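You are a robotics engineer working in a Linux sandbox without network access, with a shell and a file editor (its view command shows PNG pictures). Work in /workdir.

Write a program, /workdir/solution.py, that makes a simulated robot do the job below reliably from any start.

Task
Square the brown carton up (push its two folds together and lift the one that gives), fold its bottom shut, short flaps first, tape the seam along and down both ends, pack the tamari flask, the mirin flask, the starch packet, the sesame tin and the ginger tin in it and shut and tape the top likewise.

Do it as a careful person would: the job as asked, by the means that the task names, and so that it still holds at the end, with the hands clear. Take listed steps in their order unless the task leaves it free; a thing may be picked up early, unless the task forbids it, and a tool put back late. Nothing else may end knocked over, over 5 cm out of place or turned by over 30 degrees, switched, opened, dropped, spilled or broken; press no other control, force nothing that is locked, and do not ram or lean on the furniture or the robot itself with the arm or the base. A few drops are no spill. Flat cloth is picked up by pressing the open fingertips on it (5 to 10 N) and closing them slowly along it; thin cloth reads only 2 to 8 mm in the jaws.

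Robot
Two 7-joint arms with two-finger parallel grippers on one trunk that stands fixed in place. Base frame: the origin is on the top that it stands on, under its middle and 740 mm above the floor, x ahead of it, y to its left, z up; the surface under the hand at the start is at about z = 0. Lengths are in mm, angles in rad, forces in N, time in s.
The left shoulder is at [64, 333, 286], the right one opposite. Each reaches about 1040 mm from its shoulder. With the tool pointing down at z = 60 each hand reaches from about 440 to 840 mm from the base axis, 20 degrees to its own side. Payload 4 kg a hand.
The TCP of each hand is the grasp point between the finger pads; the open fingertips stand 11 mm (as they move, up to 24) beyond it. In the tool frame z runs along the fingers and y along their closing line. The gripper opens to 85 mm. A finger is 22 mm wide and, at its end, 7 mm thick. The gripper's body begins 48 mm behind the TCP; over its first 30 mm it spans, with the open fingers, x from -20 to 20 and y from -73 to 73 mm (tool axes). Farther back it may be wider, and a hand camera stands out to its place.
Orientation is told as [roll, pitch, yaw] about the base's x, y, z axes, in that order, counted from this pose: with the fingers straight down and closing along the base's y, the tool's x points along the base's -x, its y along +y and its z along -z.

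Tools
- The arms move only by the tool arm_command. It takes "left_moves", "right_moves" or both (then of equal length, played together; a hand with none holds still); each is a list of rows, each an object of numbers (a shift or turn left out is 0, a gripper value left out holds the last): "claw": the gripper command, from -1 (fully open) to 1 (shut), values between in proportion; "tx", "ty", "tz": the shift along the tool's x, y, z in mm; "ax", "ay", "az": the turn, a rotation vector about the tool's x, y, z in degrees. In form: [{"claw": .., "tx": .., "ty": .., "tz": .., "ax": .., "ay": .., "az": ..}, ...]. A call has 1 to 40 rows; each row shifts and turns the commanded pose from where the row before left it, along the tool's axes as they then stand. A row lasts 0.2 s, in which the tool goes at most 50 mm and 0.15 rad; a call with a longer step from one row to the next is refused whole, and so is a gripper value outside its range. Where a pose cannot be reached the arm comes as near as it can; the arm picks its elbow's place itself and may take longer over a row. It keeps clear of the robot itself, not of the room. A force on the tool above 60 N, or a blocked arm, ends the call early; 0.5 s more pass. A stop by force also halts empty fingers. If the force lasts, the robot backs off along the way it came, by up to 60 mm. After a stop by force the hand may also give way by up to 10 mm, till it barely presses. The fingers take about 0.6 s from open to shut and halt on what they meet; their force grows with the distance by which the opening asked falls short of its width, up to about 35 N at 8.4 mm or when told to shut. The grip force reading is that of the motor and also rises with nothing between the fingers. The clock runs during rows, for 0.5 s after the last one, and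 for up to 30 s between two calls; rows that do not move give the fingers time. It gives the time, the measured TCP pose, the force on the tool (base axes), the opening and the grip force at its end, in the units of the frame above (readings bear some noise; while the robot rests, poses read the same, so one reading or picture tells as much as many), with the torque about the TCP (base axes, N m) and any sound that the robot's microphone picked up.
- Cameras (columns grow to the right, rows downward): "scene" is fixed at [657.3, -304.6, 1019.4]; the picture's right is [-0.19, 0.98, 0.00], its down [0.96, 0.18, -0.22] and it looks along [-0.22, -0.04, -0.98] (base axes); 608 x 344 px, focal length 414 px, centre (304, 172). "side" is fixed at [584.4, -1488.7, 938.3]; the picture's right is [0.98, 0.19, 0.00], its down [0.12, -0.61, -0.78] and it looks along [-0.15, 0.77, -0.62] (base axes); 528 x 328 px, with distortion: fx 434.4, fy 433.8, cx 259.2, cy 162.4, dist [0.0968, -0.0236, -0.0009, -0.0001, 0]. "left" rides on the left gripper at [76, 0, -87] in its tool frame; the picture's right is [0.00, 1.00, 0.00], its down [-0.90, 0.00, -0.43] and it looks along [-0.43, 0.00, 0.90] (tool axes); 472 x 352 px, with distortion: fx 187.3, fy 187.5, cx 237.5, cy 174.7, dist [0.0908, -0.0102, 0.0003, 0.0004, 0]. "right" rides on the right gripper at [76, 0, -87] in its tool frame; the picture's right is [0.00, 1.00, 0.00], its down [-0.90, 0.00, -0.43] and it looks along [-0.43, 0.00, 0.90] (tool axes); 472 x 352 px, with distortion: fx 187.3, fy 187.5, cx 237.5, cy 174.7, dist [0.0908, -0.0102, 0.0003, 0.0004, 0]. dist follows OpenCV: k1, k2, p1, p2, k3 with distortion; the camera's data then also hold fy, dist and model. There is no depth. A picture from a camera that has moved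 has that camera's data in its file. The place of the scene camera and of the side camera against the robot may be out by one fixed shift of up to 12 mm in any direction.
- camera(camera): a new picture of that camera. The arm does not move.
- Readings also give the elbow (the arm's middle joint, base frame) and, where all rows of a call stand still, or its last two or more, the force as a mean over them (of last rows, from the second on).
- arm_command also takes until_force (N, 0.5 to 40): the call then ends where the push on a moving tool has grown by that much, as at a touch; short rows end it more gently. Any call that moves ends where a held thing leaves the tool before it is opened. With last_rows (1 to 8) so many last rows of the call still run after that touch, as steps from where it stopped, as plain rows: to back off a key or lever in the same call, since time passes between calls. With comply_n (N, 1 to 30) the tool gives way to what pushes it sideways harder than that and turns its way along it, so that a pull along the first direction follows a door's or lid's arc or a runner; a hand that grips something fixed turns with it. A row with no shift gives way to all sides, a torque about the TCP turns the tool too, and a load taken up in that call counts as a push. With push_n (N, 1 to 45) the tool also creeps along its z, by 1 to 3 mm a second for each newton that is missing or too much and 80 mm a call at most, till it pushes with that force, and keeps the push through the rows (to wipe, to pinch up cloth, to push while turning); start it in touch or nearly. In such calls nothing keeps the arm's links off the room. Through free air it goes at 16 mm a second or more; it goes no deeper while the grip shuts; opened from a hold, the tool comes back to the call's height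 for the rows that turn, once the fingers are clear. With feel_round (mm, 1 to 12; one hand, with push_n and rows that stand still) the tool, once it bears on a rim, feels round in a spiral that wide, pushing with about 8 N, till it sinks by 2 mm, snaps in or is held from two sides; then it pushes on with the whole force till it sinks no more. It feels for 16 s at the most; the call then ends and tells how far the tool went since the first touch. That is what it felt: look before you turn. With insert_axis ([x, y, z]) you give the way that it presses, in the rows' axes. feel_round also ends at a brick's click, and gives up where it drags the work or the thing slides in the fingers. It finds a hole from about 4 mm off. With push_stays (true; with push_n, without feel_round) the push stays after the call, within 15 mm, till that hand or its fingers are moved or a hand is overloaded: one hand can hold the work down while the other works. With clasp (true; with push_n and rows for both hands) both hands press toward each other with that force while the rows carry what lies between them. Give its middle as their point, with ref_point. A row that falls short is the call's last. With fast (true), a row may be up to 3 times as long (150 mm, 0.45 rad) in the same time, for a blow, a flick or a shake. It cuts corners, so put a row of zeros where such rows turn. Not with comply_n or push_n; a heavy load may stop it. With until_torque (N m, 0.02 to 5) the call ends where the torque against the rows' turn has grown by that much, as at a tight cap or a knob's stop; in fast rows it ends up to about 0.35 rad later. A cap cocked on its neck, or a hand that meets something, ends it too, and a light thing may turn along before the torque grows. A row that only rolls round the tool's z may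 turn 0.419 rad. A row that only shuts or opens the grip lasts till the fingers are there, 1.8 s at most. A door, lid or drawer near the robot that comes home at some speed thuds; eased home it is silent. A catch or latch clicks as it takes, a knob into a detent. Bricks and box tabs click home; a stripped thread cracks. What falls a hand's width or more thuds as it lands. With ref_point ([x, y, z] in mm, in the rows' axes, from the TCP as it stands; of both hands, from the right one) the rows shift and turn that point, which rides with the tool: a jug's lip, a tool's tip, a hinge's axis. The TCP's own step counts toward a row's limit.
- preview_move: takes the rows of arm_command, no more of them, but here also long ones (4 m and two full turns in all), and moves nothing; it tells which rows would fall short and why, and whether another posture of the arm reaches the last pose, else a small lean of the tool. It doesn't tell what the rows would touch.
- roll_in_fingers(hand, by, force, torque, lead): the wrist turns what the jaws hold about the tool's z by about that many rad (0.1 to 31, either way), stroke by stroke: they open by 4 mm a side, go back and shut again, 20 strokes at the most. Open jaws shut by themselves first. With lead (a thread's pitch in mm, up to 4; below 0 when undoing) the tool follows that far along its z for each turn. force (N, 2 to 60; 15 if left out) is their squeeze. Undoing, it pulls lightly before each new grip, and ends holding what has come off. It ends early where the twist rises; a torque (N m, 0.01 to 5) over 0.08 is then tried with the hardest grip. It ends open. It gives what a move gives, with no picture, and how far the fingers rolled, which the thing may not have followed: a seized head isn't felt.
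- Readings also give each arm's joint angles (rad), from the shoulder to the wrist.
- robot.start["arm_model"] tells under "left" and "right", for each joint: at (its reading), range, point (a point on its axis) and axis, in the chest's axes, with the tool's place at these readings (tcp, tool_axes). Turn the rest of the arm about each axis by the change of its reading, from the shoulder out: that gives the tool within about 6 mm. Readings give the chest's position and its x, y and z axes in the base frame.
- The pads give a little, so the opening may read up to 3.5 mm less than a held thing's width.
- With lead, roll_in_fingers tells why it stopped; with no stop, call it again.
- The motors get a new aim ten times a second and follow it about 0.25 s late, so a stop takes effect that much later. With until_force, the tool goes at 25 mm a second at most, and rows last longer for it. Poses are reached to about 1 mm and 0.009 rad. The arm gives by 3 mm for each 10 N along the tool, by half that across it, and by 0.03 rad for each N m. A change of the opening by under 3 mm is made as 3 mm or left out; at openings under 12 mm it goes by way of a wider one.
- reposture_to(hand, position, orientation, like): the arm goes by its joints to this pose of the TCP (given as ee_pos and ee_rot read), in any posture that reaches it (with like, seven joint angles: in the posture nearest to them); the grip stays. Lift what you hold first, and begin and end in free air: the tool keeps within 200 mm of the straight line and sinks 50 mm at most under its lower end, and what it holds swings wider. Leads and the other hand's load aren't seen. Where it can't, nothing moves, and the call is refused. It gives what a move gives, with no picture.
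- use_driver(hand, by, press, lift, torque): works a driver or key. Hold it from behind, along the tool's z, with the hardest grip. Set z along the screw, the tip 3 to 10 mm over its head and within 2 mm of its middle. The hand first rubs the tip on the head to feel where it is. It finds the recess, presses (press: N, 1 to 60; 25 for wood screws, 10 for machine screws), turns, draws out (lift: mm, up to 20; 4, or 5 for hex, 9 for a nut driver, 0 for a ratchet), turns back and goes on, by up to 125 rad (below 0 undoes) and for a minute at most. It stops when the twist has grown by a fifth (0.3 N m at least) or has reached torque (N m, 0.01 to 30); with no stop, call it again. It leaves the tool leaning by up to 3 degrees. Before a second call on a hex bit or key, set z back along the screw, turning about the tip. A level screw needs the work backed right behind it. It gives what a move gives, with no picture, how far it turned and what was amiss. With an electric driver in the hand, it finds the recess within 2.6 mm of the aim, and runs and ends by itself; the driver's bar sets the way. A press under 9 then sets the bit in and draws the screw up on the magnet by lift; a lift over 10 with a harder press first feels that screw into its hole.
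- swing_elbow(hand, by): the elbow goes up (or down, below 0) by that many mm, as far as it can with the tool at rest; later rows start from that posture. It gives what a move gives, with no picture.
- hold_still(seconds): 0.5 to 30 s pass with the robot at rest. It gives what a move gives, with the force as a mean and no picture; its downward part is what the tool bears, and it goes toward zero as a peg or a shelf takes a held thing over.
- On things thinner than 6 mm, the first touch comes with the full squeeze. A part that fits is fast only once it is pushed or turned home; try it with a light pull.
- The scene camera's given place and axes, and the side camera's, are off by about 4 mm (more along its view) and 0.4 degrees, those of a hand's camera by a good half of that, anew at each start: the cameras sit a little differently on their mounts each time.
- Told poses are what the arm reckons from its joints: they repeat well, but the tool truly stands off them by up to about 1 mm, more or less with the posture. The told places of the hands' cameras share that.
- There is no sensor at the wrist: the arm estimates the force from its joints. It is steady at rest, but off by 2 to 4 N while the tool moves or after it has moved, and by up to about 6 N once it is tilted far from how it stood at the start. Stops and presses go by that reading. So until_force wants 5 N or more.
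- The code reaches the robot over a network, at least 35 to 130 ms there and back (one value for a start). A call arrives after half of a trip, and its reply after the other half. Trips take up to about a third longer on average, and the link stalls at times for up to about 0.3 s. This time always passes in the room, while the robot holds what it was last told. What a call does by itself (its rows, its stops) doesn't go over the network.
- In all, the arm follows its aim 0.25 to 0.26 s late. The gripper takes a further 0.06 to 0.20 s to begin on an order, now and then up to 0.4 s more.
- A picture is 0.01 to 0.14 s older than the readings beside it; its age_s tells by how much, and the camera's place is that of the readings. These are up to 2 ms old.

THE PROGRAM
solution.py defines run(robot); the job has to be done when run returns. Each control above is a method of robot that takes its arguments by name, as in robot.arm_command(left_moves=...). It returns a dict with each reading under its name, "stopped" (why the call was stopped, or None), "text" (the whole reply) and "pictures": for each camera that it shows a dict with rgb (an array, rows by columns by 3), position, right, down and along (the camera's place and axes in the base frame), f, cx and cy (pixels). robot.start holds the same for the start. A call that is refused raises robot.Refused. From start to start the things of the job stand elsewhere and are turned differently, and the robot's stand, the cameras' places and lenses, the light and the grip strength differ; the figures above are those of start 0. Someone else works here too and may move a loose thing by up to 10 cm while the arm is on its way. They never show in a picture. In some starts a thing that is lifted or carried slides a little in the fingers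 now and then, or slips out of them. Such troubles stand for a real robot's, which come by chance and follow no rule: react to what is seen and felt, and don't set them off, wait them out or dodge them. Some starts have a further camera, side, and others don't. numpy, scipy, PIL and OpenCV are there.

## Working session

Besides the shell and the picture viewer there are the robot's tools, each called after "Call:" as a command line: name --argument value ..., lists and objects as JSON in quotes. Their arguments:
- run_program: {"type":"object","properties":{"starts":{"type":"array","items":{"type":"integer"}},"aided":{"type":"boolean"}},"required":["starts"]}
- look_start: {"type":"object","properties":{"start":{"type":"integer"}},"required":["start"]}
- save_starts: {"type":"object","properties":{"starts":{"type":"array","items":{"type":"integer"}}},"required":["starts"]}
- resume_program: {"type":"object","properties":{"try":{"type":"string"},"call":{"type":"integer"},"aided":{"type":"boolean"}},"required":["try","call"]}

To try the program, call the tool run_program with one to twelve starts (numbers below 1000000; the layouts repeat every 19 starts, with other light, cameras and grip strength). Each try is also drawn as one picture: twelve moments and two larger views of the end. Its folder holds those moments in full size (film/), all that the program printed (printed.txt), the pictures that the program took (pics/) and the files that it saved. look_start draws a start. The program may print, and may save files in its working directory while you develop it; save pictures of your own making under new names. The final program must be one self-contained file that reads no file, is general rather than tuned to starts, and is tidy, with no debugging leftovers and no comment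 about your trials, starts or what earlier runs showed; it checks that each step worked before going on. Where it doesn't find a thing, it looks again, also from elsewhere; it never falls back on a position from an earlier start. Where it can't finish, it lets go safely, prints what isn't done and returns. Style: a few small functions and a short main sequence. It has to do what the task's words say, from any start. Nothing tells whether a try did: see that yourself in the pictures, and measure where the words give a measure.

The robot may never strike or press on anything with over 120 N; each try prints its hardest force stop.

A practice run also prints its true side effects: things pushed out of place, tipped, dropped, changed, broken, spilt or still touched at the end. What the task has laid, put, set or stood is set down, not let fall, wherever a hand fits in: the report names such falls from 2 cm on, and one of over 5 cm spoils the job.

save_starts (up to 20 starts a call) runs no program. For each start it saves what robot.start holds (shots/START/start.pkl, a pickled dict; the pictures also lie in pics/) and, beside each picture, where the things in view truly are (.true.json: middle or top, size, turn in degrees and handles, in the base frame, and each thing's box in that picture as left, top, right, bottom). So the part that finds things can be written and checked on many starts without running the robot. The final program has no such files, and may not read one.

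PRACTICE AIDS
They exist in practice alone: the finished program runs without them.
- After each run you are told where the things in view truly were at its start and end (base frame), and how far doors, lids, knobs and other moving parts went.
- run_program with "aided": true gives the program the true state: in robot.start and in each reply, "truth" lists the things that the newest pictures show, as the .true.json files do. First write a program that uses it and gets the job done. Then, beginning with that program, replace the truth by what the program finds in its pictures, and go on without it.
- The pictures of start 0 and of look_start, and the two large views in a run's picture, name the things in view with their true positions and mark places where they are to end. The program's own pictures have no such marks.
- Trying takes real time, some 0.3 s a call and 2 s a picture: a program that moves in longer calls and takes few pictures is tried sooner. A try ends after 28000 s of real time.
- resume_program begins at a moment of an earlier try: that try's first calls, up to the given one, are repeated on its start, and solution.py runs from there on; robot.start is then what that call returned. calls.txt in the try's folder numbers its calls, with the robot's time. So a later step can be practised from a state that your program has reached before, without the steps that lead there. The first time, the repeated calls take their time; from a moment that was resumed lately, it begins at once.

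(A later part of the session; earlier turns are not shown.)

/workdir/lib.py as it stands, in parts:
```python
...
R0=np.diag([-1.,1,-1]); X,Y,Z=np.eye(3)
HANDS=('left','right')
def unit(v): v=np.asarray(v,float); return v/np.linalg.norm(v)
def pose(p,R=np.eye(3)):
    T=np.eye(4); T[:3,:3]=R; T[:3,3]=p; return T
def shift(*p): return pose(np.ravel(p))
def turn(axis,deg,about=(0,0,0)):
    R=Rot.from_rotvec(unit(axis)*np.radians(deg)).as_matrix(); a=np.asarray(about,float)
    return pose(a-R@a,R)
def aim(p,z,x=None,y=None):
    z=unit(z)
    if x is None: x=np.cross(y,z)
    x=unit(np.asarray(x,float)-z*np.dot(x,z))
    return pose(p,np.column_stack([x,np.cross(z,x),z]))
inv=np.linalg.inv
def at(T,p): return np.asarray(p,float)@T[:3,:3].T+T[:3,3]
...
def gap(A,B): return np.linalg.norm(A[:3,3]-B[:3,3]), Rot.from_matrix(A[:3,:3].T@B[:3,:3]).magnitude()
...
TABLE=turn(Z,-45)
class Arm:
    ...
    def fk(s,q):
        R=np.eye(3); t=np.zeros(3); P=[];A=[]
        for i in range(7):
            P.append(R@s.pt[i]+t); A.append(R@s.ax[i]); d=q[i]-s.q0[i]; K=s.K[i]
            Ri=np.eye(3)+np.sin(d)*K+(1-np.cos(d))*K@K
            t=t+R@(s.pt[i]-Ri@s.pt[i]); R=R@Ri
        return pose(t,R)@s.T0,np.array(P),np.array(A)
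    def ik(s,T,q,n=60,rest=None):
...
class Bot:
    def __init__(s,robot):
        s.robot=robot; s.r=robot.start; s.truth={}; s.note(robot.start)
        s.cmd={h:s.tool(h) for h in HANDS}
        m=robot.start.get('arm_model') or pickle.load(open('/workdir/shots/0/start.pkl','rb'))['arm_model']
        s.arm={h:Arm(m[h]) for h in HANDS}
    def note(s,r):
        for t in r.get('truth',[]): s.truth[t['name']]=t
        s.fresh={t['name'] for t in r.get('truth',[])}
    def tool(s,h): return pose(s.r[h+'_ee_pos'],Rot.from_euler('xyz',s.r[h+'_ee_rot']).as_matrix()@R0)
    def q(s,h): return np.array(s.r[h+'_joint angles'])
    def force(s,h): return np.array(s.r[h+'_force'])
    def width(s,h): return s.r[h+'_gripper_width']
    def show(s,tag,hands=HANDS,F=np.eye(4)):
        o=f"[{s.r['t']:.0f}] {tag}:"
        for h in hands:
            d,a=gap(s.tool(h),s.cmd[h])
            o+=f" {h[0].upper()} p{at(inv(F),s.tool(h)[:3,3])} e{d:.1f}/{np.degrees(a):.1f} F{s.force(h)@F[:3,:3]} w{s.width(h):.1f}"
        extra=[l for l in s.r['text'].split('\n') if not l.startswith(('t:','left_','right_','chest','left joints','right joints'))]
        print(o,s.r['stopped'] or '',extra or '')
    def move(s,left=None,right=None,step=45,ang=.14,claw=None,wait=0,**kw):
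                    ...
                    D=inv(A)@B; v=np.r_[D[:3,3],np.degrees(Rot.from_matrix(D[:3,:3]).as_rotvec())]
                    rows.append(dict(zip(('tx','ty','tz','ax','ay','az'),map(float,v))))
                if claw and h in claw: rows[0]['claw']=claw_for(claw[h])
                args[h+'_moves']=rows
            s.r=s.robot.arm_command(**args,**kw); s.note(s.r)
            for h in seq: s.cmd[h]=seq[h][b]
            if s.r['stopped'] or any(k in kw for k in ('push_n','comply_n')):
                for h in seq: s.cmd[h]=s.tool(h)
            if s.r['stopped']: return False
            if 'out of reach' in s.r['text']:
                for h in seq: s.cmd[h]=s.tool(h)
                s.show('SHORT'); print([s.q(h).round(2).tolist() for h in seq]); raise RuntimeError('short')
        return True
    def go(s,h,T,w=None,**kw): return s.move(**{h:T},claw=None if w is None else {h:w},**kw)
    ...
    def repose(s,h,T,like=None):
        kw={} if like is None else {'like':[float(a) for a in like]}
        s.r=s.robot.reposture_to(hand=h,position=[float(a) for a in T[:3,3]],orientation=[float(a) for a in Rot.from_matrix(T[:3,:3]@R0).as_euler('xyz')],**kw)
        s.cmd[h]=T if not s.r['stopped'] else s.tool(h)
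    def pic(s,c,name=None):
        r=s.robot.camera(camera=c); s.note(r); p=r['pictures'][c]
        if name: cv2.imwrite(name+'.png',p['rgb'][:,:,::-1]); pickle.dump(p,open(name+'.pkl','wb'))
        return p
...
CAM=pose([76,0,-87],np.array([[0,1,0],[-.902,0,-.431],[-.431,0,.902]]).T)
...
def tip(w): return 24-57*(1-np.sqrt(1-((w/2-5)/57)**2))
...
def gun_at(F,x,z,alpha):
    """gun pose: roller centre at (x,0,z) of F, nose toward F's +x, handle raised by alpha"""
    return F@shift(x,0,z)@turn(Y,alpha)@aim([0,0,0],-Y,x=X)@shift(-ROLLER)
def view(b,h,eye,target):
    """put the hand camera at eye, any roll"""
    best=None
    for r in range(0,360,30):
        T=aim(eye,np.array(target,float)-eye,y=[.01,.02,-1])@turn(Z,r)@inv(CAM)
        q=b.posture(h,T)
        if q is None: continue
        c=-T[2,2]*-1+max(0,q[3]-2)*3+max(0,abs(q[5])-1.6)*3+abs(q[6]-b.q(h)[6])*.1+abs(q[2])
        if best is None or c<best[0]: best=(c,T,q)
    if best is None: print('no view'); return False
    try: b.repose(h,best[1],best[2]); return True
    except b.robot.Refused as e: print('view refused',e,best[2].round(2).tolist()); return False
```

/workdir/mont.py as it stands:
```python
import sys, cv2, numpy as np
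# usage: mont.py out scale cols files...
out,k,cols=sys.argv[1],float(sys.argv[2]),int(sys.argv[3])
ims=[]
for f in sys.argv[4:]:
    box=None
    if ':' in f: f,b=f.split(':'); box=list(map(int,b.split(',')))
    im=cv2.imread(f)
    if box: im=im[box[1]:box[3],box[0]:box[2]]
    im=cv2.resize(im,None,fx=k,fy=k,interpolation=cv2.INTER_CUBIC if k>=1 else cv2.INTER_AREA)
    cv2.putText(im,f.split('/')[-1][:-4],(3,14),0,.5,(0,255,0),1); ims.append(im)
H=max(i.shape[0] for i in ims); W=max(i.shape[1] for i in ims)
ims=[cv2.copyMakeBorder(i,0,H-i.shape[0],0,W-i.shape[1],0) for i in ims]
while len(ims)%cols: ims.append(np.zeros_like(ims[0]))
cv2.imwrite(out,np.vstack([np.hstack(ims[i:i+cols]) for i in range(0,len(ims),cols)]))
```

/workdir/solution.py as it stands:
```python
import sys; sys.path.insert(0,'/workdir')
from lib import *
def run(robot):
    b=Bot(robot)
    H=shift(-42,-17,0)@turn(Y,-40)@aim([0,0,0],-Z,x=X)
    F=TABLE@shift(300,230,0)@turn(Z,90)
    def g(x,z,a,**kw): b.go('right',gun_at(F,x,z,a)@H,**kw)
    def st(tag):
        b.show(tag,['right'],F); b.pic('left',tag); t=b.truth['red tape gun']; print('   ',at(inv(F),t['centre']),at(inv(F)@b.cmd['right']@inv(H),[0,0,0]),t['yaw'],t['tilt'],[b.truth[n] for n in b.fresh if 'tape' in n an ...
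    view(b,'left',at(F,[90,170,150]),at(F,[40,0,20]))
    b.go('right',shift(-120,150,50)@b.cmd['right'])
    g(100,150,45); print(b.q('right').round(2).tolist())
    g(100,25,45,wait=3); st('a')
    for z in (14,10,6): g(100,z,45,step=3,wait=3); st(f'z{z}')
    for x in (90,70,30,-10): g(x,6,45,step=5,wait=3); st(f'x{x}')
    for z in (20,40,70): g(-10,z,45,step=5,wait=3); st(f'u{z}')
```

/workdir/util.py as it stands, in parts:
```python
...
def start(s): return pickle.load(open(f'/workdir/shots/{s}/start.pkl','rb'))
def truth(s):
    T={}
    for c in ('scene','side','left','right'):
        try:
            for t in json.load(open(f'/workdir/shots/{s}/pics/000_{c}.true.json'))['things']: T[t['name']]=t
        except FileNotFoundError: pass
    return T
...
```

View /workdir/v/c1.png

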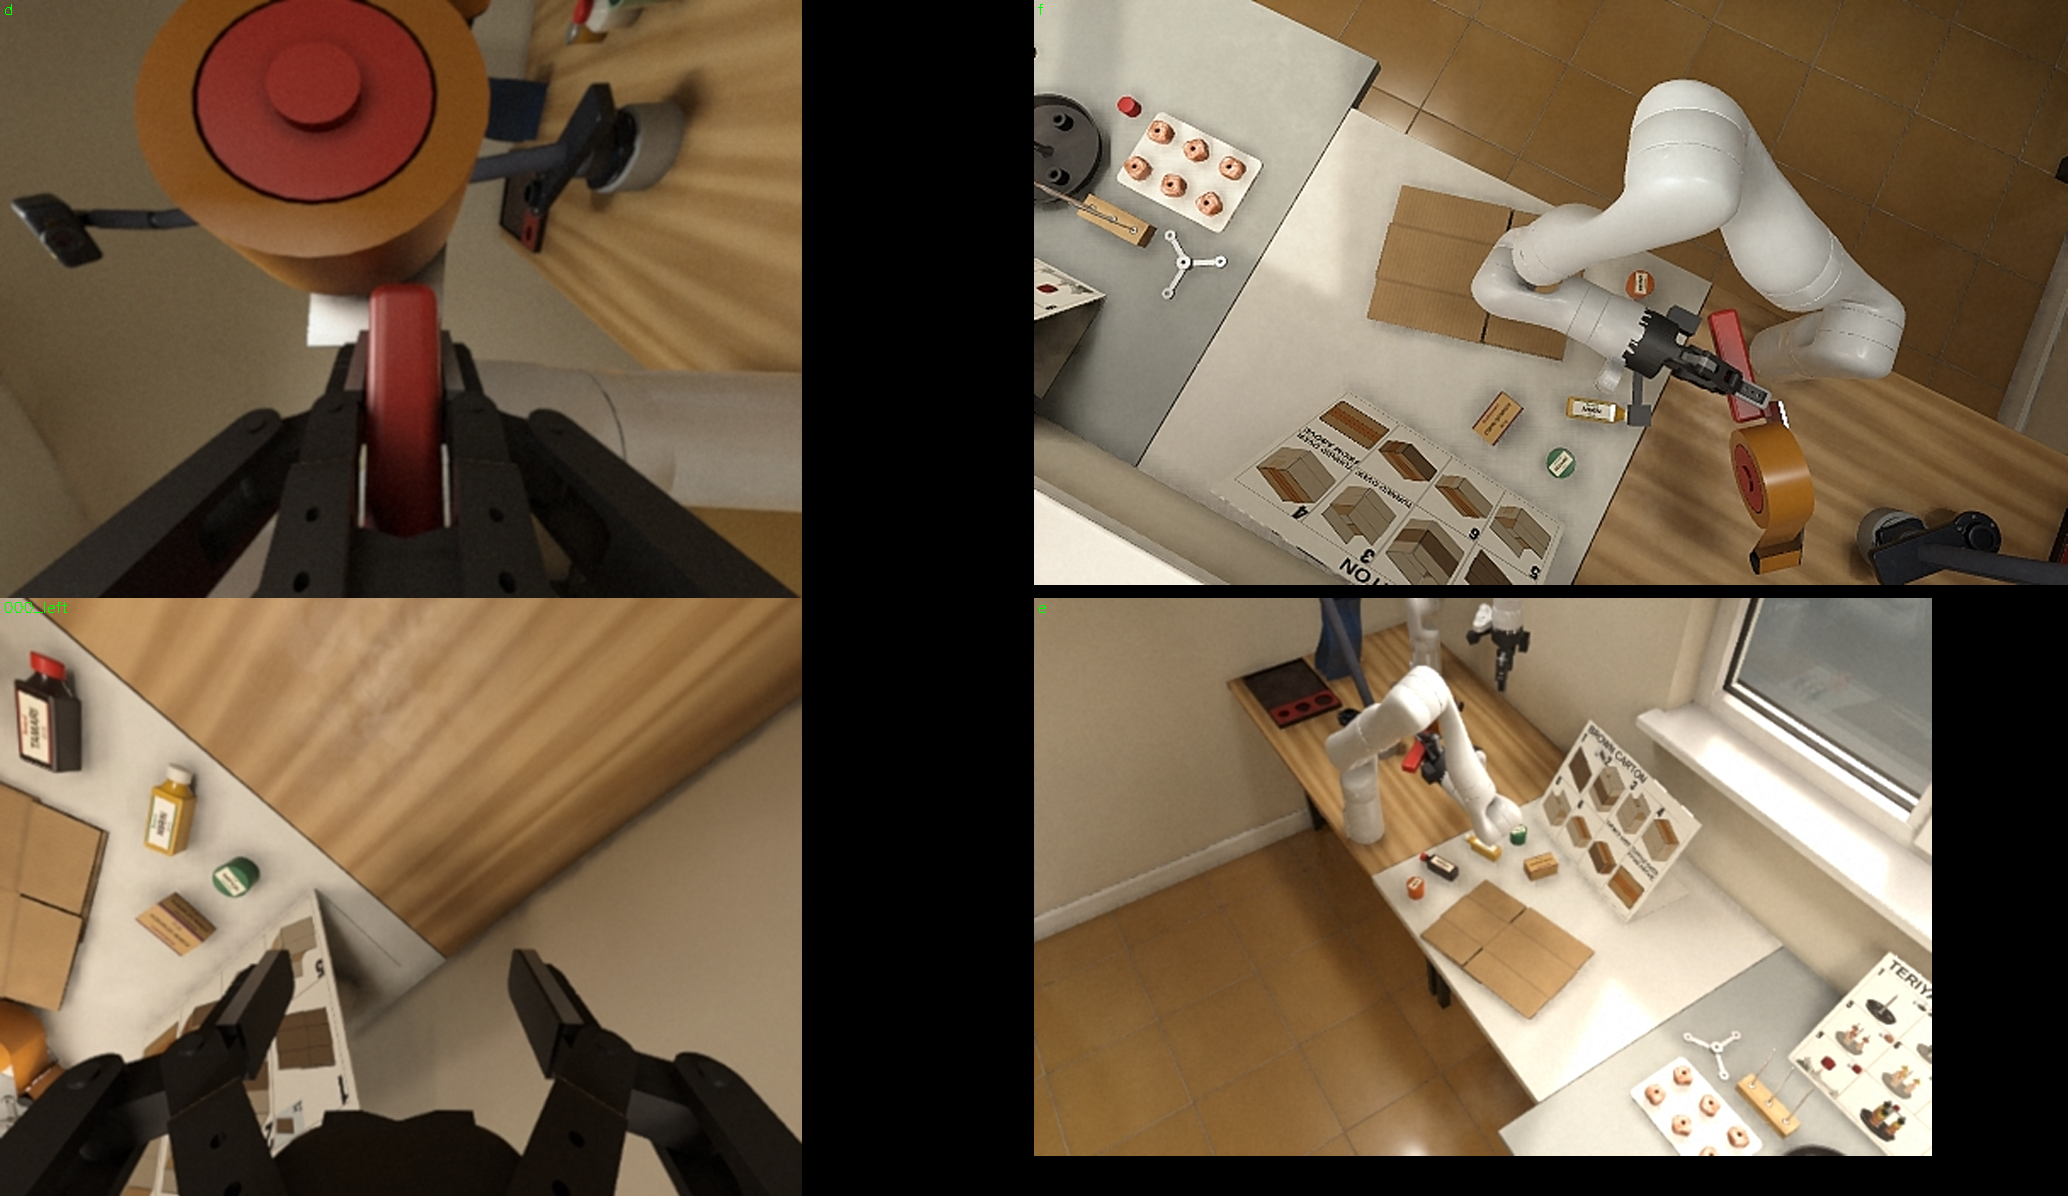

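```bash
cd /workdir; cat > plan.py <<'E'
"""offline kinematics, clearances, a fake robot and a viewer"""
from lib import *
MODEL=pickle.load(open('/workdir/shots/0/start.pkl','rb'))['arm_model']
ARM={h:Arm(MODEL[h]) for h in HANDS}
SH={'left':np.array([60,330,286.]),'right':np.array([60,-330,286.])}
def wrap(a): return (a+np.pi)%(2*np.pi)-np.pi
def Rz(a): c,s=np.cos(a),np.sin(a); return np.array([[c,-s,0],[s,c,0],[0,0,1]])
def Ry(a): c,s=np.cos(a),np.sin(a); return np.array([[c,0,s],[0,1,0],[-s,0,c]])
def srs(h,T,swivel=0,flip=1):
    """closed form of the ideal arm"""
    W=T[:3,3]-309.5*T[:3,2]-SH[h]; d=np.linalg.norm(W)
    if not 240<d<734: return None
    n=W/d; up=unit(Z-n*n[2]); side=np.cross(n,up); a=(421**2-314.4**2+d*d)/(2*d)
    E=a*n+np.sqrt(421**2-a*a)*(up*np.cos(swivel)+side*np.sin(swivel))
    q1=np.arctan2(E[1],E[0]); q2=np.arccos(E[2]/421)
    if E[:2]@W[:2]<0: q1=wrap(q1+np.pi); q2=-q2
    R=Rz(q1)@Ry(q2); f=R.T@(W-E); q3=np.arctan2(f[1],f[0]); q4=np.arccos(f[2]/314.4)
    M=(R@Rz(q3)@Ry(q4)).T@T[:3,:3]@np.diag([-1,-1,1.])
    q6=flip*np.arccos(np.clip(M[2,2],-1,1)); q5=np.arctan2(flip*M[1,2],flip*M[0,2]); q7=np.arctan2(flip*M[2,1],-flip*M[2,0])
    g=1 if h=='left' else -1
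    return np.array([-g*q1,q2,g*q3,q4,g*q5,q6,g*q7])
def jmargin(h,q):
    r=ARM[h].rng; return np.minimum(q-r[:,0],r[:,1]-q).min()
def seg(a,b,r,n): return [(*(a+(b-a)*s),r) for s in np.linspace(0,1,n)]
def hand_balls(w):
    t=tip(w); o=[]
    for s in (-1,1):
        for x in (-6,6):
            o+=[(x,s*(w/2+3.5),z,4.5) for z in (t-4,t-12,t-20)]+[(x,s*(w/2+8),t-32,8)]
        o+=[(0,s*(w/2+12),t-48,14),(0,s*(w*.3+32),-62,17),(0,s*(w*.15+38),-80,17)]
    o+=[(0,0,-68,21),(0,0,-100,38),(0,0,-135,38),(76,0,-97,24),(50,0,-115,14),(-52,0,-118,24),(55,-25,-175,20),(55,25,-175,20)]
    return np.array(o,float)
def balls(h,q,w=0):
    T,P,A=ARM[h].fk(q); H=hand_balls(w)
    L=seg(P[1],P[3],50,9)+seg(P[3],P[5],46,7)[1:]+seg(P[5],at(T,[0,0,-160]),42,4)
    L+=[(*(P[k]+s*30*A[k]),42) for k in (3,) for s in (-1,1)]+[(*(P[5]+s*25*A[5]),36) for s in (-1,1)]
    return np.array(L),np.c_[at(T,H[:,:3]),H[:,3]]
def tab(P): return at(inv(TABLE),P)
def boxdist(P,lo,hi):
    d=np.maximum(np.maximum(lo-P,P-hi),-1e9); return np.linalg.norm(np.maximum(d,0),axis=-1)+np.minimum(d.max(-1),0)
FIXED={'wall':([-900,425,-100],[2000,900,2000]),'leaflet':([440,200,0],[1100,430,140]),'leaflet2':([440,260,0],[1100,430,270]),'cups':([-150,110,0],[60,230,110]),'goods':([370,-230,0],[750,170,42])}
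MAST=np.array(seg(np.array([0,0,30.]),np.array([0,0,130.]),60,3)+seg(np.array([0,0,130.]),np.array([-100,0,800.]),30,14))
COL={h:np.array(seg(SH[h]*[1,1,0],SH[h],48,6)) for h in HANDS}
def bb(A,B): return (np.linalg.norm(A[:,None,:3]-B[None,:,:3],axis=2)-A[:,None,3]-B[None,:,3]).min()
def clear(h,q,w=0,extra=None):
    L,H=balls(h,q,w); A=np.vstack([L,H]) if extra is None else np.vstack([L,H,extra]); P=tab(A[:,:3]); o={}
    for n,(lo,hi) in FIXED.items(): o[n]=(boxdist(P,np.array(lo),np.array(hi))-A[:,3]).min()
    big=(A[:,3]>13)&(P[:,1]>-270-A[:,3])
    o['table']=(A[big,2]-A[big,3]).min()
    o['mast']=bb(A,MAST); o['col']=bb(A[9:],COL[h]); o['self']=bb(A[len(L):],L[:8]); o['ocol']=bb(A,COL['left' if h=='right' else 'right'])
    return o
def best(h,T,w=0,q0=None,sw=np.radians([0,15,-15,30,-30,50,-50,70,-70]),skip=()):
    out=[]
    for s in sw:
        for f in (1,-1):
            q=srs(h,T,s,f)
            if q is None: return None
            m=jmargin(h,q)
            if m<.05: continue
            c=min(v for k,v in clear(h,q,w).items() if k not in skip)
            out.append((abs(s)*.5+max(0,.4-m)*3+max(0,50-c)/25+(0 if q0 is None else np.abs(q-q0).sum()*.05),q,m,c))
    return min(out,key=lambda a:a[0]) if out else None
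def view(b,h,eye,target):
    """put the hand camera at eye, any roll"""
    o=[]
    for r in range(0,360,30):
        T=aim(eye,np.array(target,float)-eye,y=[.01,.02,-1])@turn(Z,r)@inv(CAM); k=best(h,T,85,b.q(h))
        if k and k[3]>10: o.append((k[0],r,T,k[1]))
    for c,r,T,q in sorted(o)[:4]:
        try: b.repose(h,T,q); return True
        except b.robot.Refused as e: print('view refused',q.round(2).tolist())
    print('no view'); return False
def goto(b,h,T,w=0):
    k=best(h,T,w,b.q(h),skip=('goods',))
    if k is None: raise RuntimeError('no posture')
    b.repose(h,T,k[1])
    if np.abs(b.q(h)-k[1]).max()>.3 or k[3]<10: print('   goto',h,'want',k[1].round(2).tolist(),'got',b.q(h).round(2).tolist(),'clear %.0f'%k[3])
class Refused(Exception): pass
class Fake:
    Refused=Refused
    def __init__(s,state):
        s.q={h:np.array(state[h+'_joint angles']) for h in HANDS}; s.w={h:state[h+'_gripper_width'] for h in HANDS}; s.t=0; s.n=0
        s.T={h:ARM[h].fk(s.q[h])[0] for h in HANDS}; s.start=dict(s.reply(),arm_model=MODEL,truth=state.get('truth',[]),pictures=state.get('pictures',{})); s.log=[]; s.worst={}
    def reply(s,text=''):
        r={'t':s.t,'stopped':None,'text':text,'pictures':{}}
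        for h in HANDS:
            T=s.T[h]; r.update({h+'_ee_pos':T[:3,3],h+'_ee_rot':Rot.from_matrix(T[:3,:3]@R0).as_euler('xyz'),h+'_force':[0,0,0],h+'_wrist_torque':[0,0,0],h+'_gripper_width':s.w[h],h+'_joint angles':s.q[h]})
        return r
    def check(s,hands):
        for h in hands:
            c=clear(h,s.q[h],s.w[h]); c['joint']=jmargin(h,s.q[h])*100
            c['arms']=bb(*[np.vstack(balls(k,s.q[k],s.w[k])) for k in HANDS])
            for k,v in c.items():
                if v<s.worst.get((h,k),(25,))[0]: s.worst[h,k]=(v,s.q[h].round(2).tolist())
    def report(s):
        if s.worst: print('   !',s.n,'; '.join(f'{h[0]}.{k} {v[0]:.0f}'+(f' {v[1]}' if k=='joint' else '') for (h,k),v in s.worst.items()))
        s.worst={}; s.n+=1; s.log.append((dict(s.q),dict(s.w)))
    def arm_command(s,left_moves=None,right_moves=None,**kw):
        M={h:m for h,m in zip(HANDS,(left_moves,right_moves)) if m}; text=''
        for i in range(len(list(M.values())[0])):
            for h in M:
                r=M[h][i]; g=lambda *k:[r.get(a,0) for a in k]
                s.T[h]=s.T[h]@pose(g('tx','ty','tz'),Rot.from_rotvec(g('ax','ay','az'),degrees=True).as_matrix())
                if 'claw' in r: s.w[h]=(1-r['claw'])*42.5
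                s.q[h],ok=ARM[h].ik(s.T[h],s.q[h],20)
                if not ok: text='out of reach'
            s.check(M); s.t+=.2
        s.t+=.5; s.report(); return s.reply(text)
    def reposture_to(s,hand,position,orientation,like=None):
        T=pose(position,Rot.from_euler('xyz',orientation).as_matrix()@R0); q,ok=ARM[hand].ik(T,s.q[hand] if like is None else like)
        if not ok: raise Refused('no')
        q0=s.q[hand]
        for a in np.linspace(0,1,12): s.q[hand]=q0+(q-q0)*a; s.check([hand])
        s.T[hand]=T; s.t+=4; s.report(); return s.reply()
    def camera(s,camera): return dict(s.reply(),pictures={camera:{'rgb':np.zeros((4,4,3),np.uint8)}})
def draw(q,w,boxes=(),size=520,span=1100,centre=(300,150,250)):
    """top, front and right views in the table frame"""
    S=[(b,(90,90,90)) for b in np.vstack([MAST,*COL.values()])]
    for h,c in zip(HANDS,((255,160,120),(120,160,255))):
        L,H=balls(h,q[h],w[h]); S+=[(b,c) for b in L]+[(b,tuple(k*.6 for k in c)) for b in H]
    out=[]; k=size/span
    for e1,e2 in ((X,Y),(X,Z),(Y,Z)):
        im=np.full((size,size,3),255,np.uint8); px=lambda P:(int(size/2+k*(P-centre)@e1),int(size/2-k*(P-centre)@e2))
        for b,c in sorted(S,key=lambda a:tab(a[0][:3])@np.cross(e1,e2)):
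            cv2.circle(im,px(tab(b[:3])),int(b[3]*k),c,-1); cv2.circle(im,px(tab(b[:3])),int(b[3]*k),(60,60,60),1)
        for T,lo,hi in [(TABLE,*v) for v in FIXED.values()]+[(TABLE,(-900,-250,-20),(2000,425,0))]+list(boxes):
            C=tab(at(T,[[(lo,hi)[i>>a&1][a] for a in range(3)] for i in range(8)]))
            for i in range(8):
                for a in range(3):
                    if not i>>a&1: cv2.line(im,px(C[i]),px(C[i|1<<a]),(0,140,0),1)
        out.append(im)
    return np.hstack(out)
E
cat > dry.py <<'E'
import sys,runpy,os
from plan import *
from util import start
# usage: dry.py start | state.pkl
a=sys.argv[1]; st=start(int(a)) if a.isdigit() else pickle.load(open(a,'rb'))
f=Fake(st); os.makedirs('/tmp/dry',exist_ok=True); os.chdir('/tmp/dry')
Bot.pic=lambda *a,**k:None; Bot.carton=lambda *a,**k:None; Bot.show=lambda s,tag,*a,**k:print(tag,end=' ')
try: runpy.run_path('/workdir/solution.py')['run'](f)
finally: pickle.dump(f.log,open('/tmp/dry/log.pkl','wb')); print('t',f.t)
E
python - <<'E'
from plan import *
rng=np.random.default_rng(0)
for h in HANDS:
  for i in range(3):
    T=TABLE@pose([250,200,100])@turn(rng.normal(size=3),40)@pose([0,0,0],R0)
    q=srs(h,T,.3,1 if i else -1); print(h,q.round(2).tolist(),gap(ARM[h].fk(q)[0],T))
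E
```

```text
left [1.43, 0.62, 0.51, 1.85, 2.97, -0.69, -0.77] (np.float64(6.152287701035562), 0.0002741483548986026)
left [1.66, 0.57, 0.56, 2.27, 1.8, 0.13, 0.52] (np.float64(6.6897483876898365), 0.0002166343688065002)
left [1.4, 0.94, 0.37, 1.33, 0.13, 1.38, 3.06] (np.float64(4.757128750818512), 0.00010229353342136391)
right [0.8, 0.96, -0.37, 1.33, -2.76, -1.62, -2.01] (np.float64(4.490633154851902), 0.0001540866736757399)
right [0.6, 0.92, -0.38, 1.37, 0.17, 1.51, 1.02] (np.float64(4.941330329653568), 0.00019741884005357492)
right [0.8, 0.93, -0.38, 1.38, 0.4, 1.56, 0.84] (np.float64(4.903010545380671), 0.00019585668595620636)
```

```bash
cd /workdir; python - <<'E'
import re
s=open('lib.py').read()
s=s[:s.index('def view(b')]
s=s.replace("        s.cmd={h:s.tool(h) for h in HANDS}\n","        s.cmd={h:s.tool(h) for h in HANDS}; s.real=type(robot).__name__!='Fake'\n        if s.real: s.save('start')\n")
s=s.replace("    def note(s,r):","    def save(s,n): pickle.dump({k:v for k,v in s.r.items() if k!='pictures'},open(n+'.state','wb'))\n    def note(s,r):")
s=s.replace("        print(o,s.r['stopped'] or '',extra or '')","        print(o,*[e[:130] for e in extra if 'so far' not in e])")
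s=s.replace("            if s.r['stopped']: return False","            if s.r['stopped'] and 'blocked' in s.r['stopped']: s.show('BLOCKED'); raise RuntimeError('blocked')\n            if s.r['stopped']: return False")
open('lib.py','w').write(s)
E
cat > solution.py <<'E'
import sys; sys.path.insert(0,'/workdir')
from plan import *
def run(robot):
    b=Bot(robot)
    H=shift(-42,-17,0)@turn(Y,-40)@aim([0,0,0],-Z,x=X)
    F=TABLE@shift(300,230,0)@turn(Z,90)
    def g(x,z,a,**kw): b.go('right',gun_at(F,x,z,a)@H,**kw)
    def st(tag):
        b.show(tag,['right'],F); b.pic('left',tag)
        if b.real: t=b.truth['red tape gun']; print('   ',at(inv(F),t['centre']),at(inv(F)@b.cmd['right']@inv(H),[0,0,0]),t['yaw'],t['tilt'],[b.truth[n] for n in b.fresh if 'tape' in n and 'gun' not in n])
    view(b,'left',at(F,[80,130,190]),at(F,[50,0,20]))
    b.go('right',shift(-120,150,50)@b.cmd['right'])
    g(100,150,45); print(b.q('right').round(2).tolist())
    g(100,25,45,wait=3); st('a')
    for z in (14,10,6): g(100,z,45,step=3,wait=3); st(f'z{z}')
    for x in (90,70,30,-10): g(x,6,45,step=5,wait=3); st(f'x{x}')
    for z in (20,40,70): g(-10,z,45,step=5,wait=3); st(f'u{z}')
E
python dry.py 1
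```

```text
[0.31, 0.41, 0.39, 2.0, -1.15, 1.52, 0.24]
   ! 3 r.leaflet2 19; r.arms 19; r.leaflet 21
a    ! 4 r.leaflet 11; r.leaflet2 19
z14    ! 5 r.leaflet 8; r.leaflet2 19
z10    ! 6 r.leaflet 4; r.leaflet2 19
z6    ! 7 r.leaflet 4; r.leaflet2 22
x90    ! 8 r.leaflet 4
x70    ! 9 r.leaflet 8
x30    ! 10 r.joint 20 [0.08, 0.72, 0.43, 2.33, -1.1, 1.4, 0.92]
x-10    ! 11 r.joint 20 [0.09, 0.7, 0.43, 2.33, -1.09, 1.41, 0.91]
u20    ! 12 r.joint 20 [0.09, 0.65, 0.44, 2.33, -1.07, 1.43, 0.86]
u40    ! 13 r.joint 21 [0.11, 0.59, 0.45, 2.32, -1.04, 1.45, 0.8]
u70 t 31.699999999999942
```

```bash
cd /workdir; sed -i 's/shift(300,230,0)/shift(280,250,0)/' solution.py; python dry.py 1 | tr '\n' ' '
```

```text
[0.37, 0.41, 0.36, 1.99, -1.2, 1.47, 0.2]    ! 3 r.leaflet2 18; r.arms 19 a    ! 4 r.leaflet2 18; r.leaflet 24 z14    ! 5 r.leaflet 22; r.leaflet2 18 z10    ! 6 r.leaflet 19; r.leaflet2 18 z6    ! 7 r.leaflet 19; r.leaflet2 19 x90    ! 8 r.leaflet 19 x70    ! 9 r.leaflet 19 x30    ! 10 r.joint 18 [0.15, 0.71, 0.4, 2.35, -1.18, 1.38, 0.9] x-10    ! 11 r.joint 18 [0.16, 0.69, 0.4, 2.35, -1.17, 1.38, 0.89] u20    ! 12 r.joint 19 [0.16, 0.65, 0.41, 2.35, -1.15, 1.4, 0.84] u40    ! 13 r.joint 19 [0.17, 0.58, 0.42, 2.34, -1.12, 1.41, 0.77] u70 t 31.499999999999943 
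```

Call:
resume_program --try "014_start1" --call 10 --aided true

```text
start 1: the program ran to its end; ended at 56 s after 25 calls; force stops 0; side effects: tape gun is still touched; picture: runs/019_start1/film.png
truly, at the start (base frame, mm): brown carton middle [427.0, -583.0, 2.0], turned -30.0 degrees; tamari flask middle [279.0, -423.0, 17.0], turned 156.0 degrees; brown carton inside top [406.0, -619.0, 74.0], turned -30.0 degrees; mirin flask middle [372.0, -335.0, 17.0], turned 154.0 degrees; starch packet middle [532.0, -375.0, 18.0], turned -147.0 degrees; sesame tin middle [458.0, -278.0, 19.0], turned -152.0 degrees; ginger tin middle [243.0, -510.0, 20.0], turned 68.0 degrees; brown carton left bottom flap middle [361.0, -636.0, 8.0], turned to 0.0 degrees (shut 90.0, open 0.0); brown carton left wall middle [402.0, -568.0, 8.0], turned to 2.0 degrees (shut 90.0, open 0.0); brown carton front bottom flap middle [385.0, -655.0, 2.0], turned to 0.0 degrees (shut 90.0, open 0.0); brown carton back bottom flap middle [505.0, -726.0, 11.0], turned to 0.0 degrees (shut 90.0, open 0.0); brown carton back wall middle [548.0, -654.0, 11.0], turned to 178.0 degrees (shut 90.0, open 0.0); brown carton left top flap middle [442.0, -499.0, 8.0], turned to 0.0 degrees (shut 90.0, open 0.0); brown carton front top flap middle [470.0, -511.0, 2.0], turned to 0.0 degrees (shut 90.0, open 0.0); brown carton back top flap middle [591.0, -582.0, 11.0], turned to 0.0 degrees (shut 90.0, open 0.0); red tape gun middle [701.0, -727.0, 29.0], turned 45.0 degrees
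truly, at the end (base frame, mm): tamari flask middle [279.0, -423.0, 17.0], turned 156.0 degrees; brown carton inside top [406.0, -619.0, 74.0], turned -30.0 degrees; mirin flask middle [372.0, -335.0, 17.0], turned 154.0 degrees; starch packet middle [532.0, -375.0, 18.0], turned -147.0 degrees; sesame tin middle [458.0, -278.0, 19.0], turned -152.0 degrees; ginger tin middle [243.0, -510.0, 20.0], turned 68.0 degrees; red tape gun middle [337.0, -79.0, 200.0], turned 24.0 degrees
truly, parts that move: brown carton left bottom flap turns from 90 (shut) to 0 (open) degrees: 0 at the start, 0 to 0 on the way, 0 at the end; brown carton left wall turns from 90 (shut) to 0 (open) degrees: 2 at the start, 2 to 2 on the way, 2 at the end; brown carton front bottom flap turns from 90 (shut) to 0 (open) degrees: 0 at the start, 0 to 0 on the way, 0 at the end; brown carton back bottom flap turns from 90 (shut) to 0 (open) degrees: 0 at the start, 0 to 0 on the way, 0 at the end; brown carton back wall turns from 90 (shut) to 0 (open) degrees: 178 at the start, 178 to 178 on the way, 178 at the end; brown carton left top flap turns from 90 (shut) to 0 (open) degrees: 0 at the start, 0 to 0 on the way, 0 at the end; brown carton front top flap turns from 90 (shut) to 0 (open) degrees: 0 at the start, 0 to 0 on the way, 0 at the end; brown carton back top flap turns from 90 (shut) to 0 (open) degrees: 0 at the start, 0 to 0 on the way, 0 at the end
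[-0.18, 0.43, -0.37, 1.97, -1.05, 1.19, 0.06]
[34] a: R p[ -6.   -0.9 178.9] e1.0/0.5 F[ 0.7 -4.2 -2.4] w22.0
    [ 42.7 -12.7 155. ] [ 35.3  -0.  161.1] 25.0 81 []
[36] z14: R p[ -5.6  -1.3 169.2] e2.1/0.9 F[-0.3 -4.4 -1.1] w22.0
    [ 42.7 -12.7 146. ] [ 35.3  -0.  150.1] 25.0 81 []
[38] z10: R p[ -5.3  -1.  167.4] e3.9/1.5 F[-0.8 -4.2  3.4] w22.0
    [ 43.4 -13.4 145. ] [ 35.3  -0.  146.1] 25.0 80 []
[40] z6: R p[ -4.9  -0.9 165. ] e5.5/2.0 F[ 0.  -4.7  5.7] w22.0
    [ 43.4 -13.4 143. ] [ 35.3  -0.  142.1] 25.0 80 []
[42] x90: R p[-14.5   0.3 162.9] e3.6/1.9 F[ 3.3 -1.3  3. ] w22.3
    [ 34.3 -12.7 142. ] [ 25.3  -0.  142.1] 23.0 78 []
[44] x70: R p[-35.5   0.5 162.4] e2.8/2.0 F[ 2.3 -1.8  2. ] w22.3
    [ 13.  -12.7 142. ] [  5.3  -0.  142.1] 23.0 78 []
[46] x30: R p[-75.4  -0.8 162.4] e2.9/1.8 F[ 2.8 -1.5  2.3] w22.3
    [-26.6 -14.2 142. ] [-34.7  -0.  142.1] 22.0 77 []
[49] x-10: R p[-114.7   -1.1  162.6] e3.5/1.7 F[ 2.6 -1.3  1.8] w22.3
    [-66.2 -14.2 142. ] [-74.7  -0.  142.1] 22.0 77 []
[51] u20: R p[-114.9   -1.3  173.4] e2.0/0.3 F[ 1.3 -1.1 -6.7] w22.0
    [-66.9 -13.4 150. ] [-74.7  -0.  156.1] 24.0 79 []
[53] u40: R p[-115.7   -0.9  194.4] e1.3/0.3 F[ 0.  -3.4 -5.8] w22.0
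    [-67.6 -14.2 171. ] [-74.7  -0.  176.1] 24.0 79 []
[56] u70: R p[-116.    -1.5  224.1] e1.6/0.3 F[ 0.6 -1.8 -5.8] w22.0
    [-67.6 -14.2 200. ] [-74.7  -0.  206.1] 24.0 79 []
```

```bash
cd /workdir; python mont.py v/c1.png 1.1 3 runs/019_start1/{a,z6,x70,x-10,u20,u70}.png
```

```text
(no output)
```

View /workdir/v/c1.png

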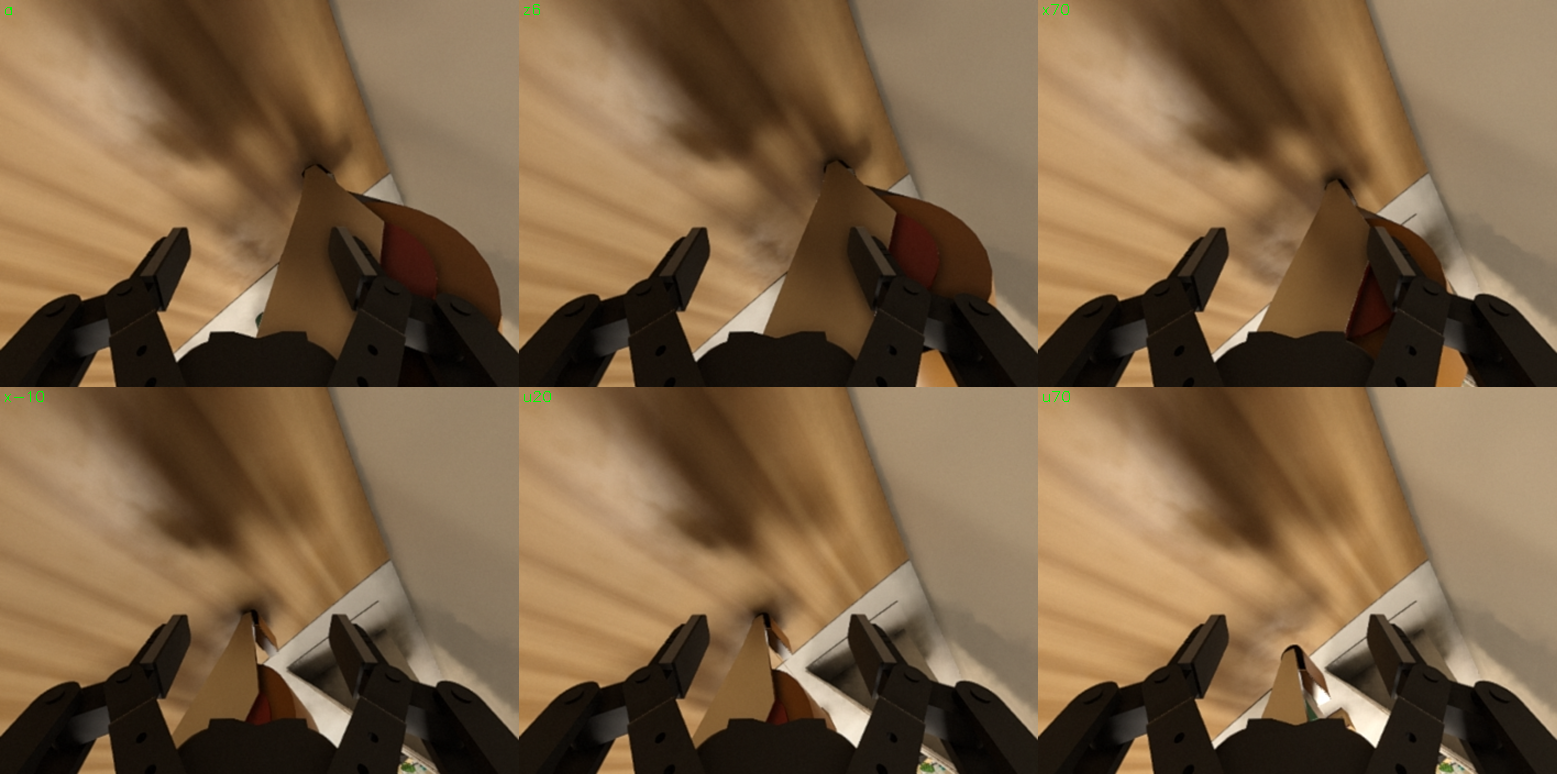

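```bash
cd /workdir; python - <<'E'
s=open('plan.py').read()
s=s.replace("def balls(h,q,w=0):\n    T,P,A=ARM[h].fk(q); H=hand_balls(w)\n","""GUN=np.array([(x,-17,0,16) for x in range(-140,-30,20)]+[(38+28*np.cos(a),10+28*np.sin(a),z,25) for a in np.arange(8)*np.pi/4 for z in (-5,5)]+[(x,y,z,12) for x,y in ((142,-50.5),(122,-35),(105,-25)) for z in (-17,0,17)],float)
HELD={'left':None,'right':None}
def hold(h,B,H=None): HELD[h]=None if B is None else np.c_[at(inv(H),B[:,:3]),B[:,3]]
def balls(h,q,w=0):
    T,P,A=ARM[h].fk(q); H=hand_balls(w)
    if HELD[h] is not None: H=np.vstack([H,HELD[h]])
""")
open('plan.py','w').write(s)
E
sed -i "s/    F=TABLE@shift(280,250,0)@turn(Z,90)/    F=TABLE@shift(280,230,0)@turn(Z,90); hold('right',GUN,H)/; s/at(F,\[80,130,190\]),at(F,\[50,0,20\])/at(F,[110,190,200]),at(F,[50,0,20])/" solution.py; python dry.py 1 | tr '\n' ' '
```

```text
   ! 0 l.wall -42; l.joint 6 [0.82, 0.2, 0.01, 2.47, 1.81, 0.1, 2.08] [0.38, 0.39, 0.41, 2.04, -1.18, 1.49, 0.24] a    ! 4 r.leaflet 24 z14    ! 5 r.leaflet 22 z10    ! 6 r.leaflet 19 z6    ! 7 r.leaflet 19 x90    ! 8 r.leaflet 19 x70    ! 9 r.leaflet 22; r.joint 22 [0.21, 0.72, 0.41, 2.31, -1.22, 1.4, 0.86] x30    ! 10 r.joint 14 [0.14, 0.71, 0.45, 2.39, -1.14, 1.4, 0.96] x-10    ! 11 r.joint 14 [0.14, 0.7, 0.45, 2.39, -1.13, 1.4, 0.95] u20    ! 12 r.joint 15 [0.15, 0.65, 0.46, 2.38, -1.11, 1.41, 0.9] u40    ! 13 r.joint 16 [0.16, 0.58, 0.48, 2.37, -1.08, 1.43, 0.82] u70 t 31.499999999999943 
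```

```bash
cd /workdir; python - <<'E'
s=open('plan.py').read()
s=s.replace("""            out.append((abs(s)""","""            if q0 is not None: c=min([c]+[v+10 for a in (.25,.5,.75) for k,v in clear(h,q0+(q-q0)*a,w).items() if k not in skip])
            out.append((abs(s)""")
open('plan.py','w').write(s)
E
sed -i "s/at(F,\[110,190,200\]),at(F,\[50,0,20\])/at(F,[90,150,260]),at(F,[60,30,0])/" solution.py; time python dry.py 1 | tr '\n' ' '
```

```text
   ! 2 r.arms -26 [0.38, 0.39, 0.41, 2.04, -1.18, 1.49, 0.24]    ! 3 r.arms -2 a    ! 4 r.leaflet 24 z14    ! 5 r.leaflet 22 z10    ! 6 r.leaflet 19 z6    ! 7 r.leaflet 19 x90    ! 8 r.leaflet 19 x70    ! 9 r.leaflet 22; r.joint 22 [0.21, 0.72, 0.41, 2.31, -1.22, 1.4, 0.86] x30    ! 10 r.joint 14 [0.14, 0.71, 0.45, 2.39, -1.14, 1.4, 0.96] x-10    ! 11 r.joint 14 [0.14, 0.7, 0.45, 2.39, -1.13, 1.4, 0.95] u20    ! 12 r.joint 15 [0.15, 0.65, 0.46, 2.38, -1.11, 1.41, 0.9] u40    ! 13 r.joint 16 [0.16, 0.58, 0.48, 2.37, -1.08, 1.43, 0.82] u70 t 31.499999999999943 
real	0m1.055s
user	0m0.938s
sys	0m0.061s
```

```bash
cd /workdir; python - <<'E'
s=open('solution.py').read()
v="    view(b,'left',at(F,[90,150,260]),at(F,[60,30,0]))\n"
s=s.replace(v,"    b.go('left',shift(-130,130,50)@b.cmd['left'])\n").replace("    g(100,25,45,wait=3); st('a')","    g(100,25,45,wait=3)\n"+v+"    st('a')")
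open('solution.py','w').write(s)
E
python dry.py 1 | tr '\n' ' '
```

```text
[0.38, 0.39, 0.41, 2.04, -1.18, 1.49, 0.24]    ! 4 l.arms 14 a    ! 5 r.leaflet 24 z14    ! 6 r.leaflet 22 z10    ! 7 r.leaflet 19 z6    ! 8 r.leaflet 19 x90    ! 9 r.leaflet 19 x70    ! 10 r.leaflet 22; r.joint 22 [0.21, 0.72, 0.41, 2.31, -1.22, 1.4, 0.86] x30    ! 11 r.joint 14 [0.14, 0.71, 0.45, 2.39, -1.14, 1.4, 0.96] x-10    ! 12 r.joint 14 [0.14, 0.7, 0.45, 2.39, -1.13, 1.4, 0.95] u20    ! 13 r.joint 15 [0.15, 0.65, 0.46, 2.38, -1.11, 1.41, 0.9] u40    ! 14 r.joint 16 [0.16, 0.58, 0.48, 2.37, -1.08, 1.43, 0.82] u70 t 32.99999999999996 
```

Call:
resume_program --try "014_start1" --call 10 --aided true

```text
start 1: the program ran to its end; ended at 64 s after 26 calls; force stops 0; side effects: tape gun is still touched; picture: runs/020_start1/film.png
truly, at the start (base frame, mm): brown carton middle [427.0, -583.0, 2.0], turned -30.0 degrees; tamari flask middle [279.0, -423.0, 17.0], turned 156.0 degrees; brown carton inside top [406.0, -619.0, 74.0], turned -30.0 degrees; mirin flask middle [372.0, -335.0, 17.0], turned 154.0 degrees; starch packet middle [532.0, -375.0, 18.0], turned -147.0 degrees; sesame tin middle [458.0, -278.0, 19.0], turned -152.0 degrees; ginger tin middle [243.0, -510.0, 20.0], turned 68.0 degrees; brown carton left bottom flap middle [361.0, -636.0, 8.0], turned to 0.0 degrees (shut 90.0, open 0.0); brown carton left wall middle [402.0, -568.0, 8.0], turned to 2.0 degrees (shut 90.0, open 0.0); brown carton front bottom flap middle [385.0, -655.0, 2.0], turned to 0.0 degrees (shut 90.0, open 0.0); brown carton back bottom flap middle [505.0, -726.0, 11.0], turned to 0.0 degrees (shut 90.0, open 0.0); brown carton back wall middle [548.0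, -654.0, 11.0], turned to 178.0 degrees (shut 90.0, open 0.0); brown carton left top flap middle [442.0, -499.0, 8.0], turned to 0.0 degrees (shut 90.0, open 0.0); brown carton front top flap middle [470.0, -511.0, 2.0], turned to 0.0 degrees (shut 90.0, open 0.0); brown carton back top flap middle [591.0, -582.0, 11.0], turned to 0.0 degrees (shut 90.0, open 0.0); red tape gun middle [701.0, -727.0, 29.0], turned 45.0 degrees
truly, at the end (base frame, mm): tamari flask middle [279.0, -423.0, 17.0], turned 156.0 degrees; brown carton inside top [406.0, -619.0, 74.0], turned -30.0 degrees; mirin flask middle [372.0, -335.0, 17.0], turned 154.0 degrees; starch packet middle [532.0, -375.0, 18.0], turned -147.0 degrees; sesame tin middle [458.0, -278.0, 19.0], turned -152.0 degrees; ginger tin middle [243.0, -510.0, 20.0], turned 68.0 degrees; red tape gun middle [315.0, -82.0, 197.0], turned 48.0 degrees
truly, parts that move: brown carton left bottom flap turns from 90 (shut) to 0 (open) degrees: 0 at the start, 0 to 0 on the way, 0 at the end; brown carton left wall turns from 90 (shut) to 0 (open) degrees: 2 at the start, 2 to 2 on the way, 2 at the end; brown carton front bottom flap turns from 90 (shut) to 0 (open) degrees: 0 at the start, 0 to 0 on the way, 0 at the end; brown carton back bottom flap turns from 90 (shut) to 0 (open) degrees: 0 at the start, 0 to 0 on the way, 0 at the end; brown carton back wall turns from 90 (shut) to 0 (open) degrees: 178 at the start, 178 to 178 on the way, 178 at the end; brown carton left top flap turns from 90 (shut) to 0 (open) degrees: 0 at the start, 0 to 0 on the way, 0 at the end; brown carton front top flap turns from 90 (shut) to 0 (open) degrees: 0 at the start, 0 to 0 on the way, 0 at the end; brown carton back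 top flap turns from 90 (shut) to 0 (open) degrees: 0 at the start, 0 to 0 on the way, 0 at the end
[-0.22, 0.41, -0.36, 2.02, -1.04, 1.22, 0.11]
[43] a: R p[ -6.1  -0.5 178.6] e0.7/0.2 F[ 0.9 -1.3 -4.5] w22.0
    [ 45.1   2.1 152. ] [ 35.3  -0.  161.1] 49.0 92 []
[45] z14: R p[ -5.4  -0.9 171. ] e3.5/1.8 F[ 0.5 -1.9  3.5] w22.0
    [ 45.8   1.4 146. ] [ 35.3  -0.  150.1] 49.0 92 []
[46] z10: R p[ -5.2  -1.1 168.4] e4.9/2.4 F[-0.7 -1.3  6.6] w22.0
    [ 47.2   1.4 144. ] [ 35.3  -0.  146.1] 49.0 91 []
[48] z6: R p[ -5.   -0.9 165.9] e6.3/3.2 F[-0.1 -1.6  9.8] w22.3
    [ 47.2   1.4 143. ] [ 35.3  -0.  142.1] 49.0 91 []
[50] x90: R p[-14.2  -1.3 164.6] e5.5/3.3 F[ 3.3 -2.2  5.6] w22.3
    [ 38.7   1.4 142. ] [ 25.3  -0.  142.1] 48.0 90 []
[52] x70: R p[-34.3  -1.4 164.4] e5.2/3.3 F[ 2.8 -1.1  5.6] w22.9
    [ 18.2   0.7 142. ] [  5.3  -0.  142.1] 48.0 90 []
[55] x30: R p[-73.9  -0.9 164.2] e5.1/3.3 F[ 3.8 -2.4  5.6] w22.9
    [-20.7   1.4 142. ] [-34.7  -0.  142.1] 48.0 90 []
[58] x-10: R p[-114.3   -1.3  164.2] e5.0/3.3 F[ 3.3 -1.6  7.4] w22.9
    [-61.    0.7 142. ] [-74.7  -0.  142.1] 48.0 90 []
[59] u20: R p[-115.6   -1.6  173.7] e1.8/0.2 F[ 1.6 -2.3 -5.2] w22.0
    [-64.5  -0.  147. ] [-74.7  -0.  156.1] 48.0 91 []
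[62] u40: R p[-115.3   -1.3  193.2] e1.8/0.2 F[ 0.5 -2.2 -7.1] w22.0
    [-64.5  -0.  167. ] [-74.7  -0.  176.1] 48.0 91 []
[64] u70: R p[-115.8   -1.6  223.9] e1.8/0.2 F[ 1.1 -2.8 -6.4] w22.0
    [-65.2  -0.7 197. ] [-74.7  -0.  206.1] 48.0 91 []
```

```bash
cd /workdir; python mont.py v/c1.png 1.1 3 runs/020_start1/{a,z6,x70,x-10,u20,u70}.png
```

```text
(no output)
```

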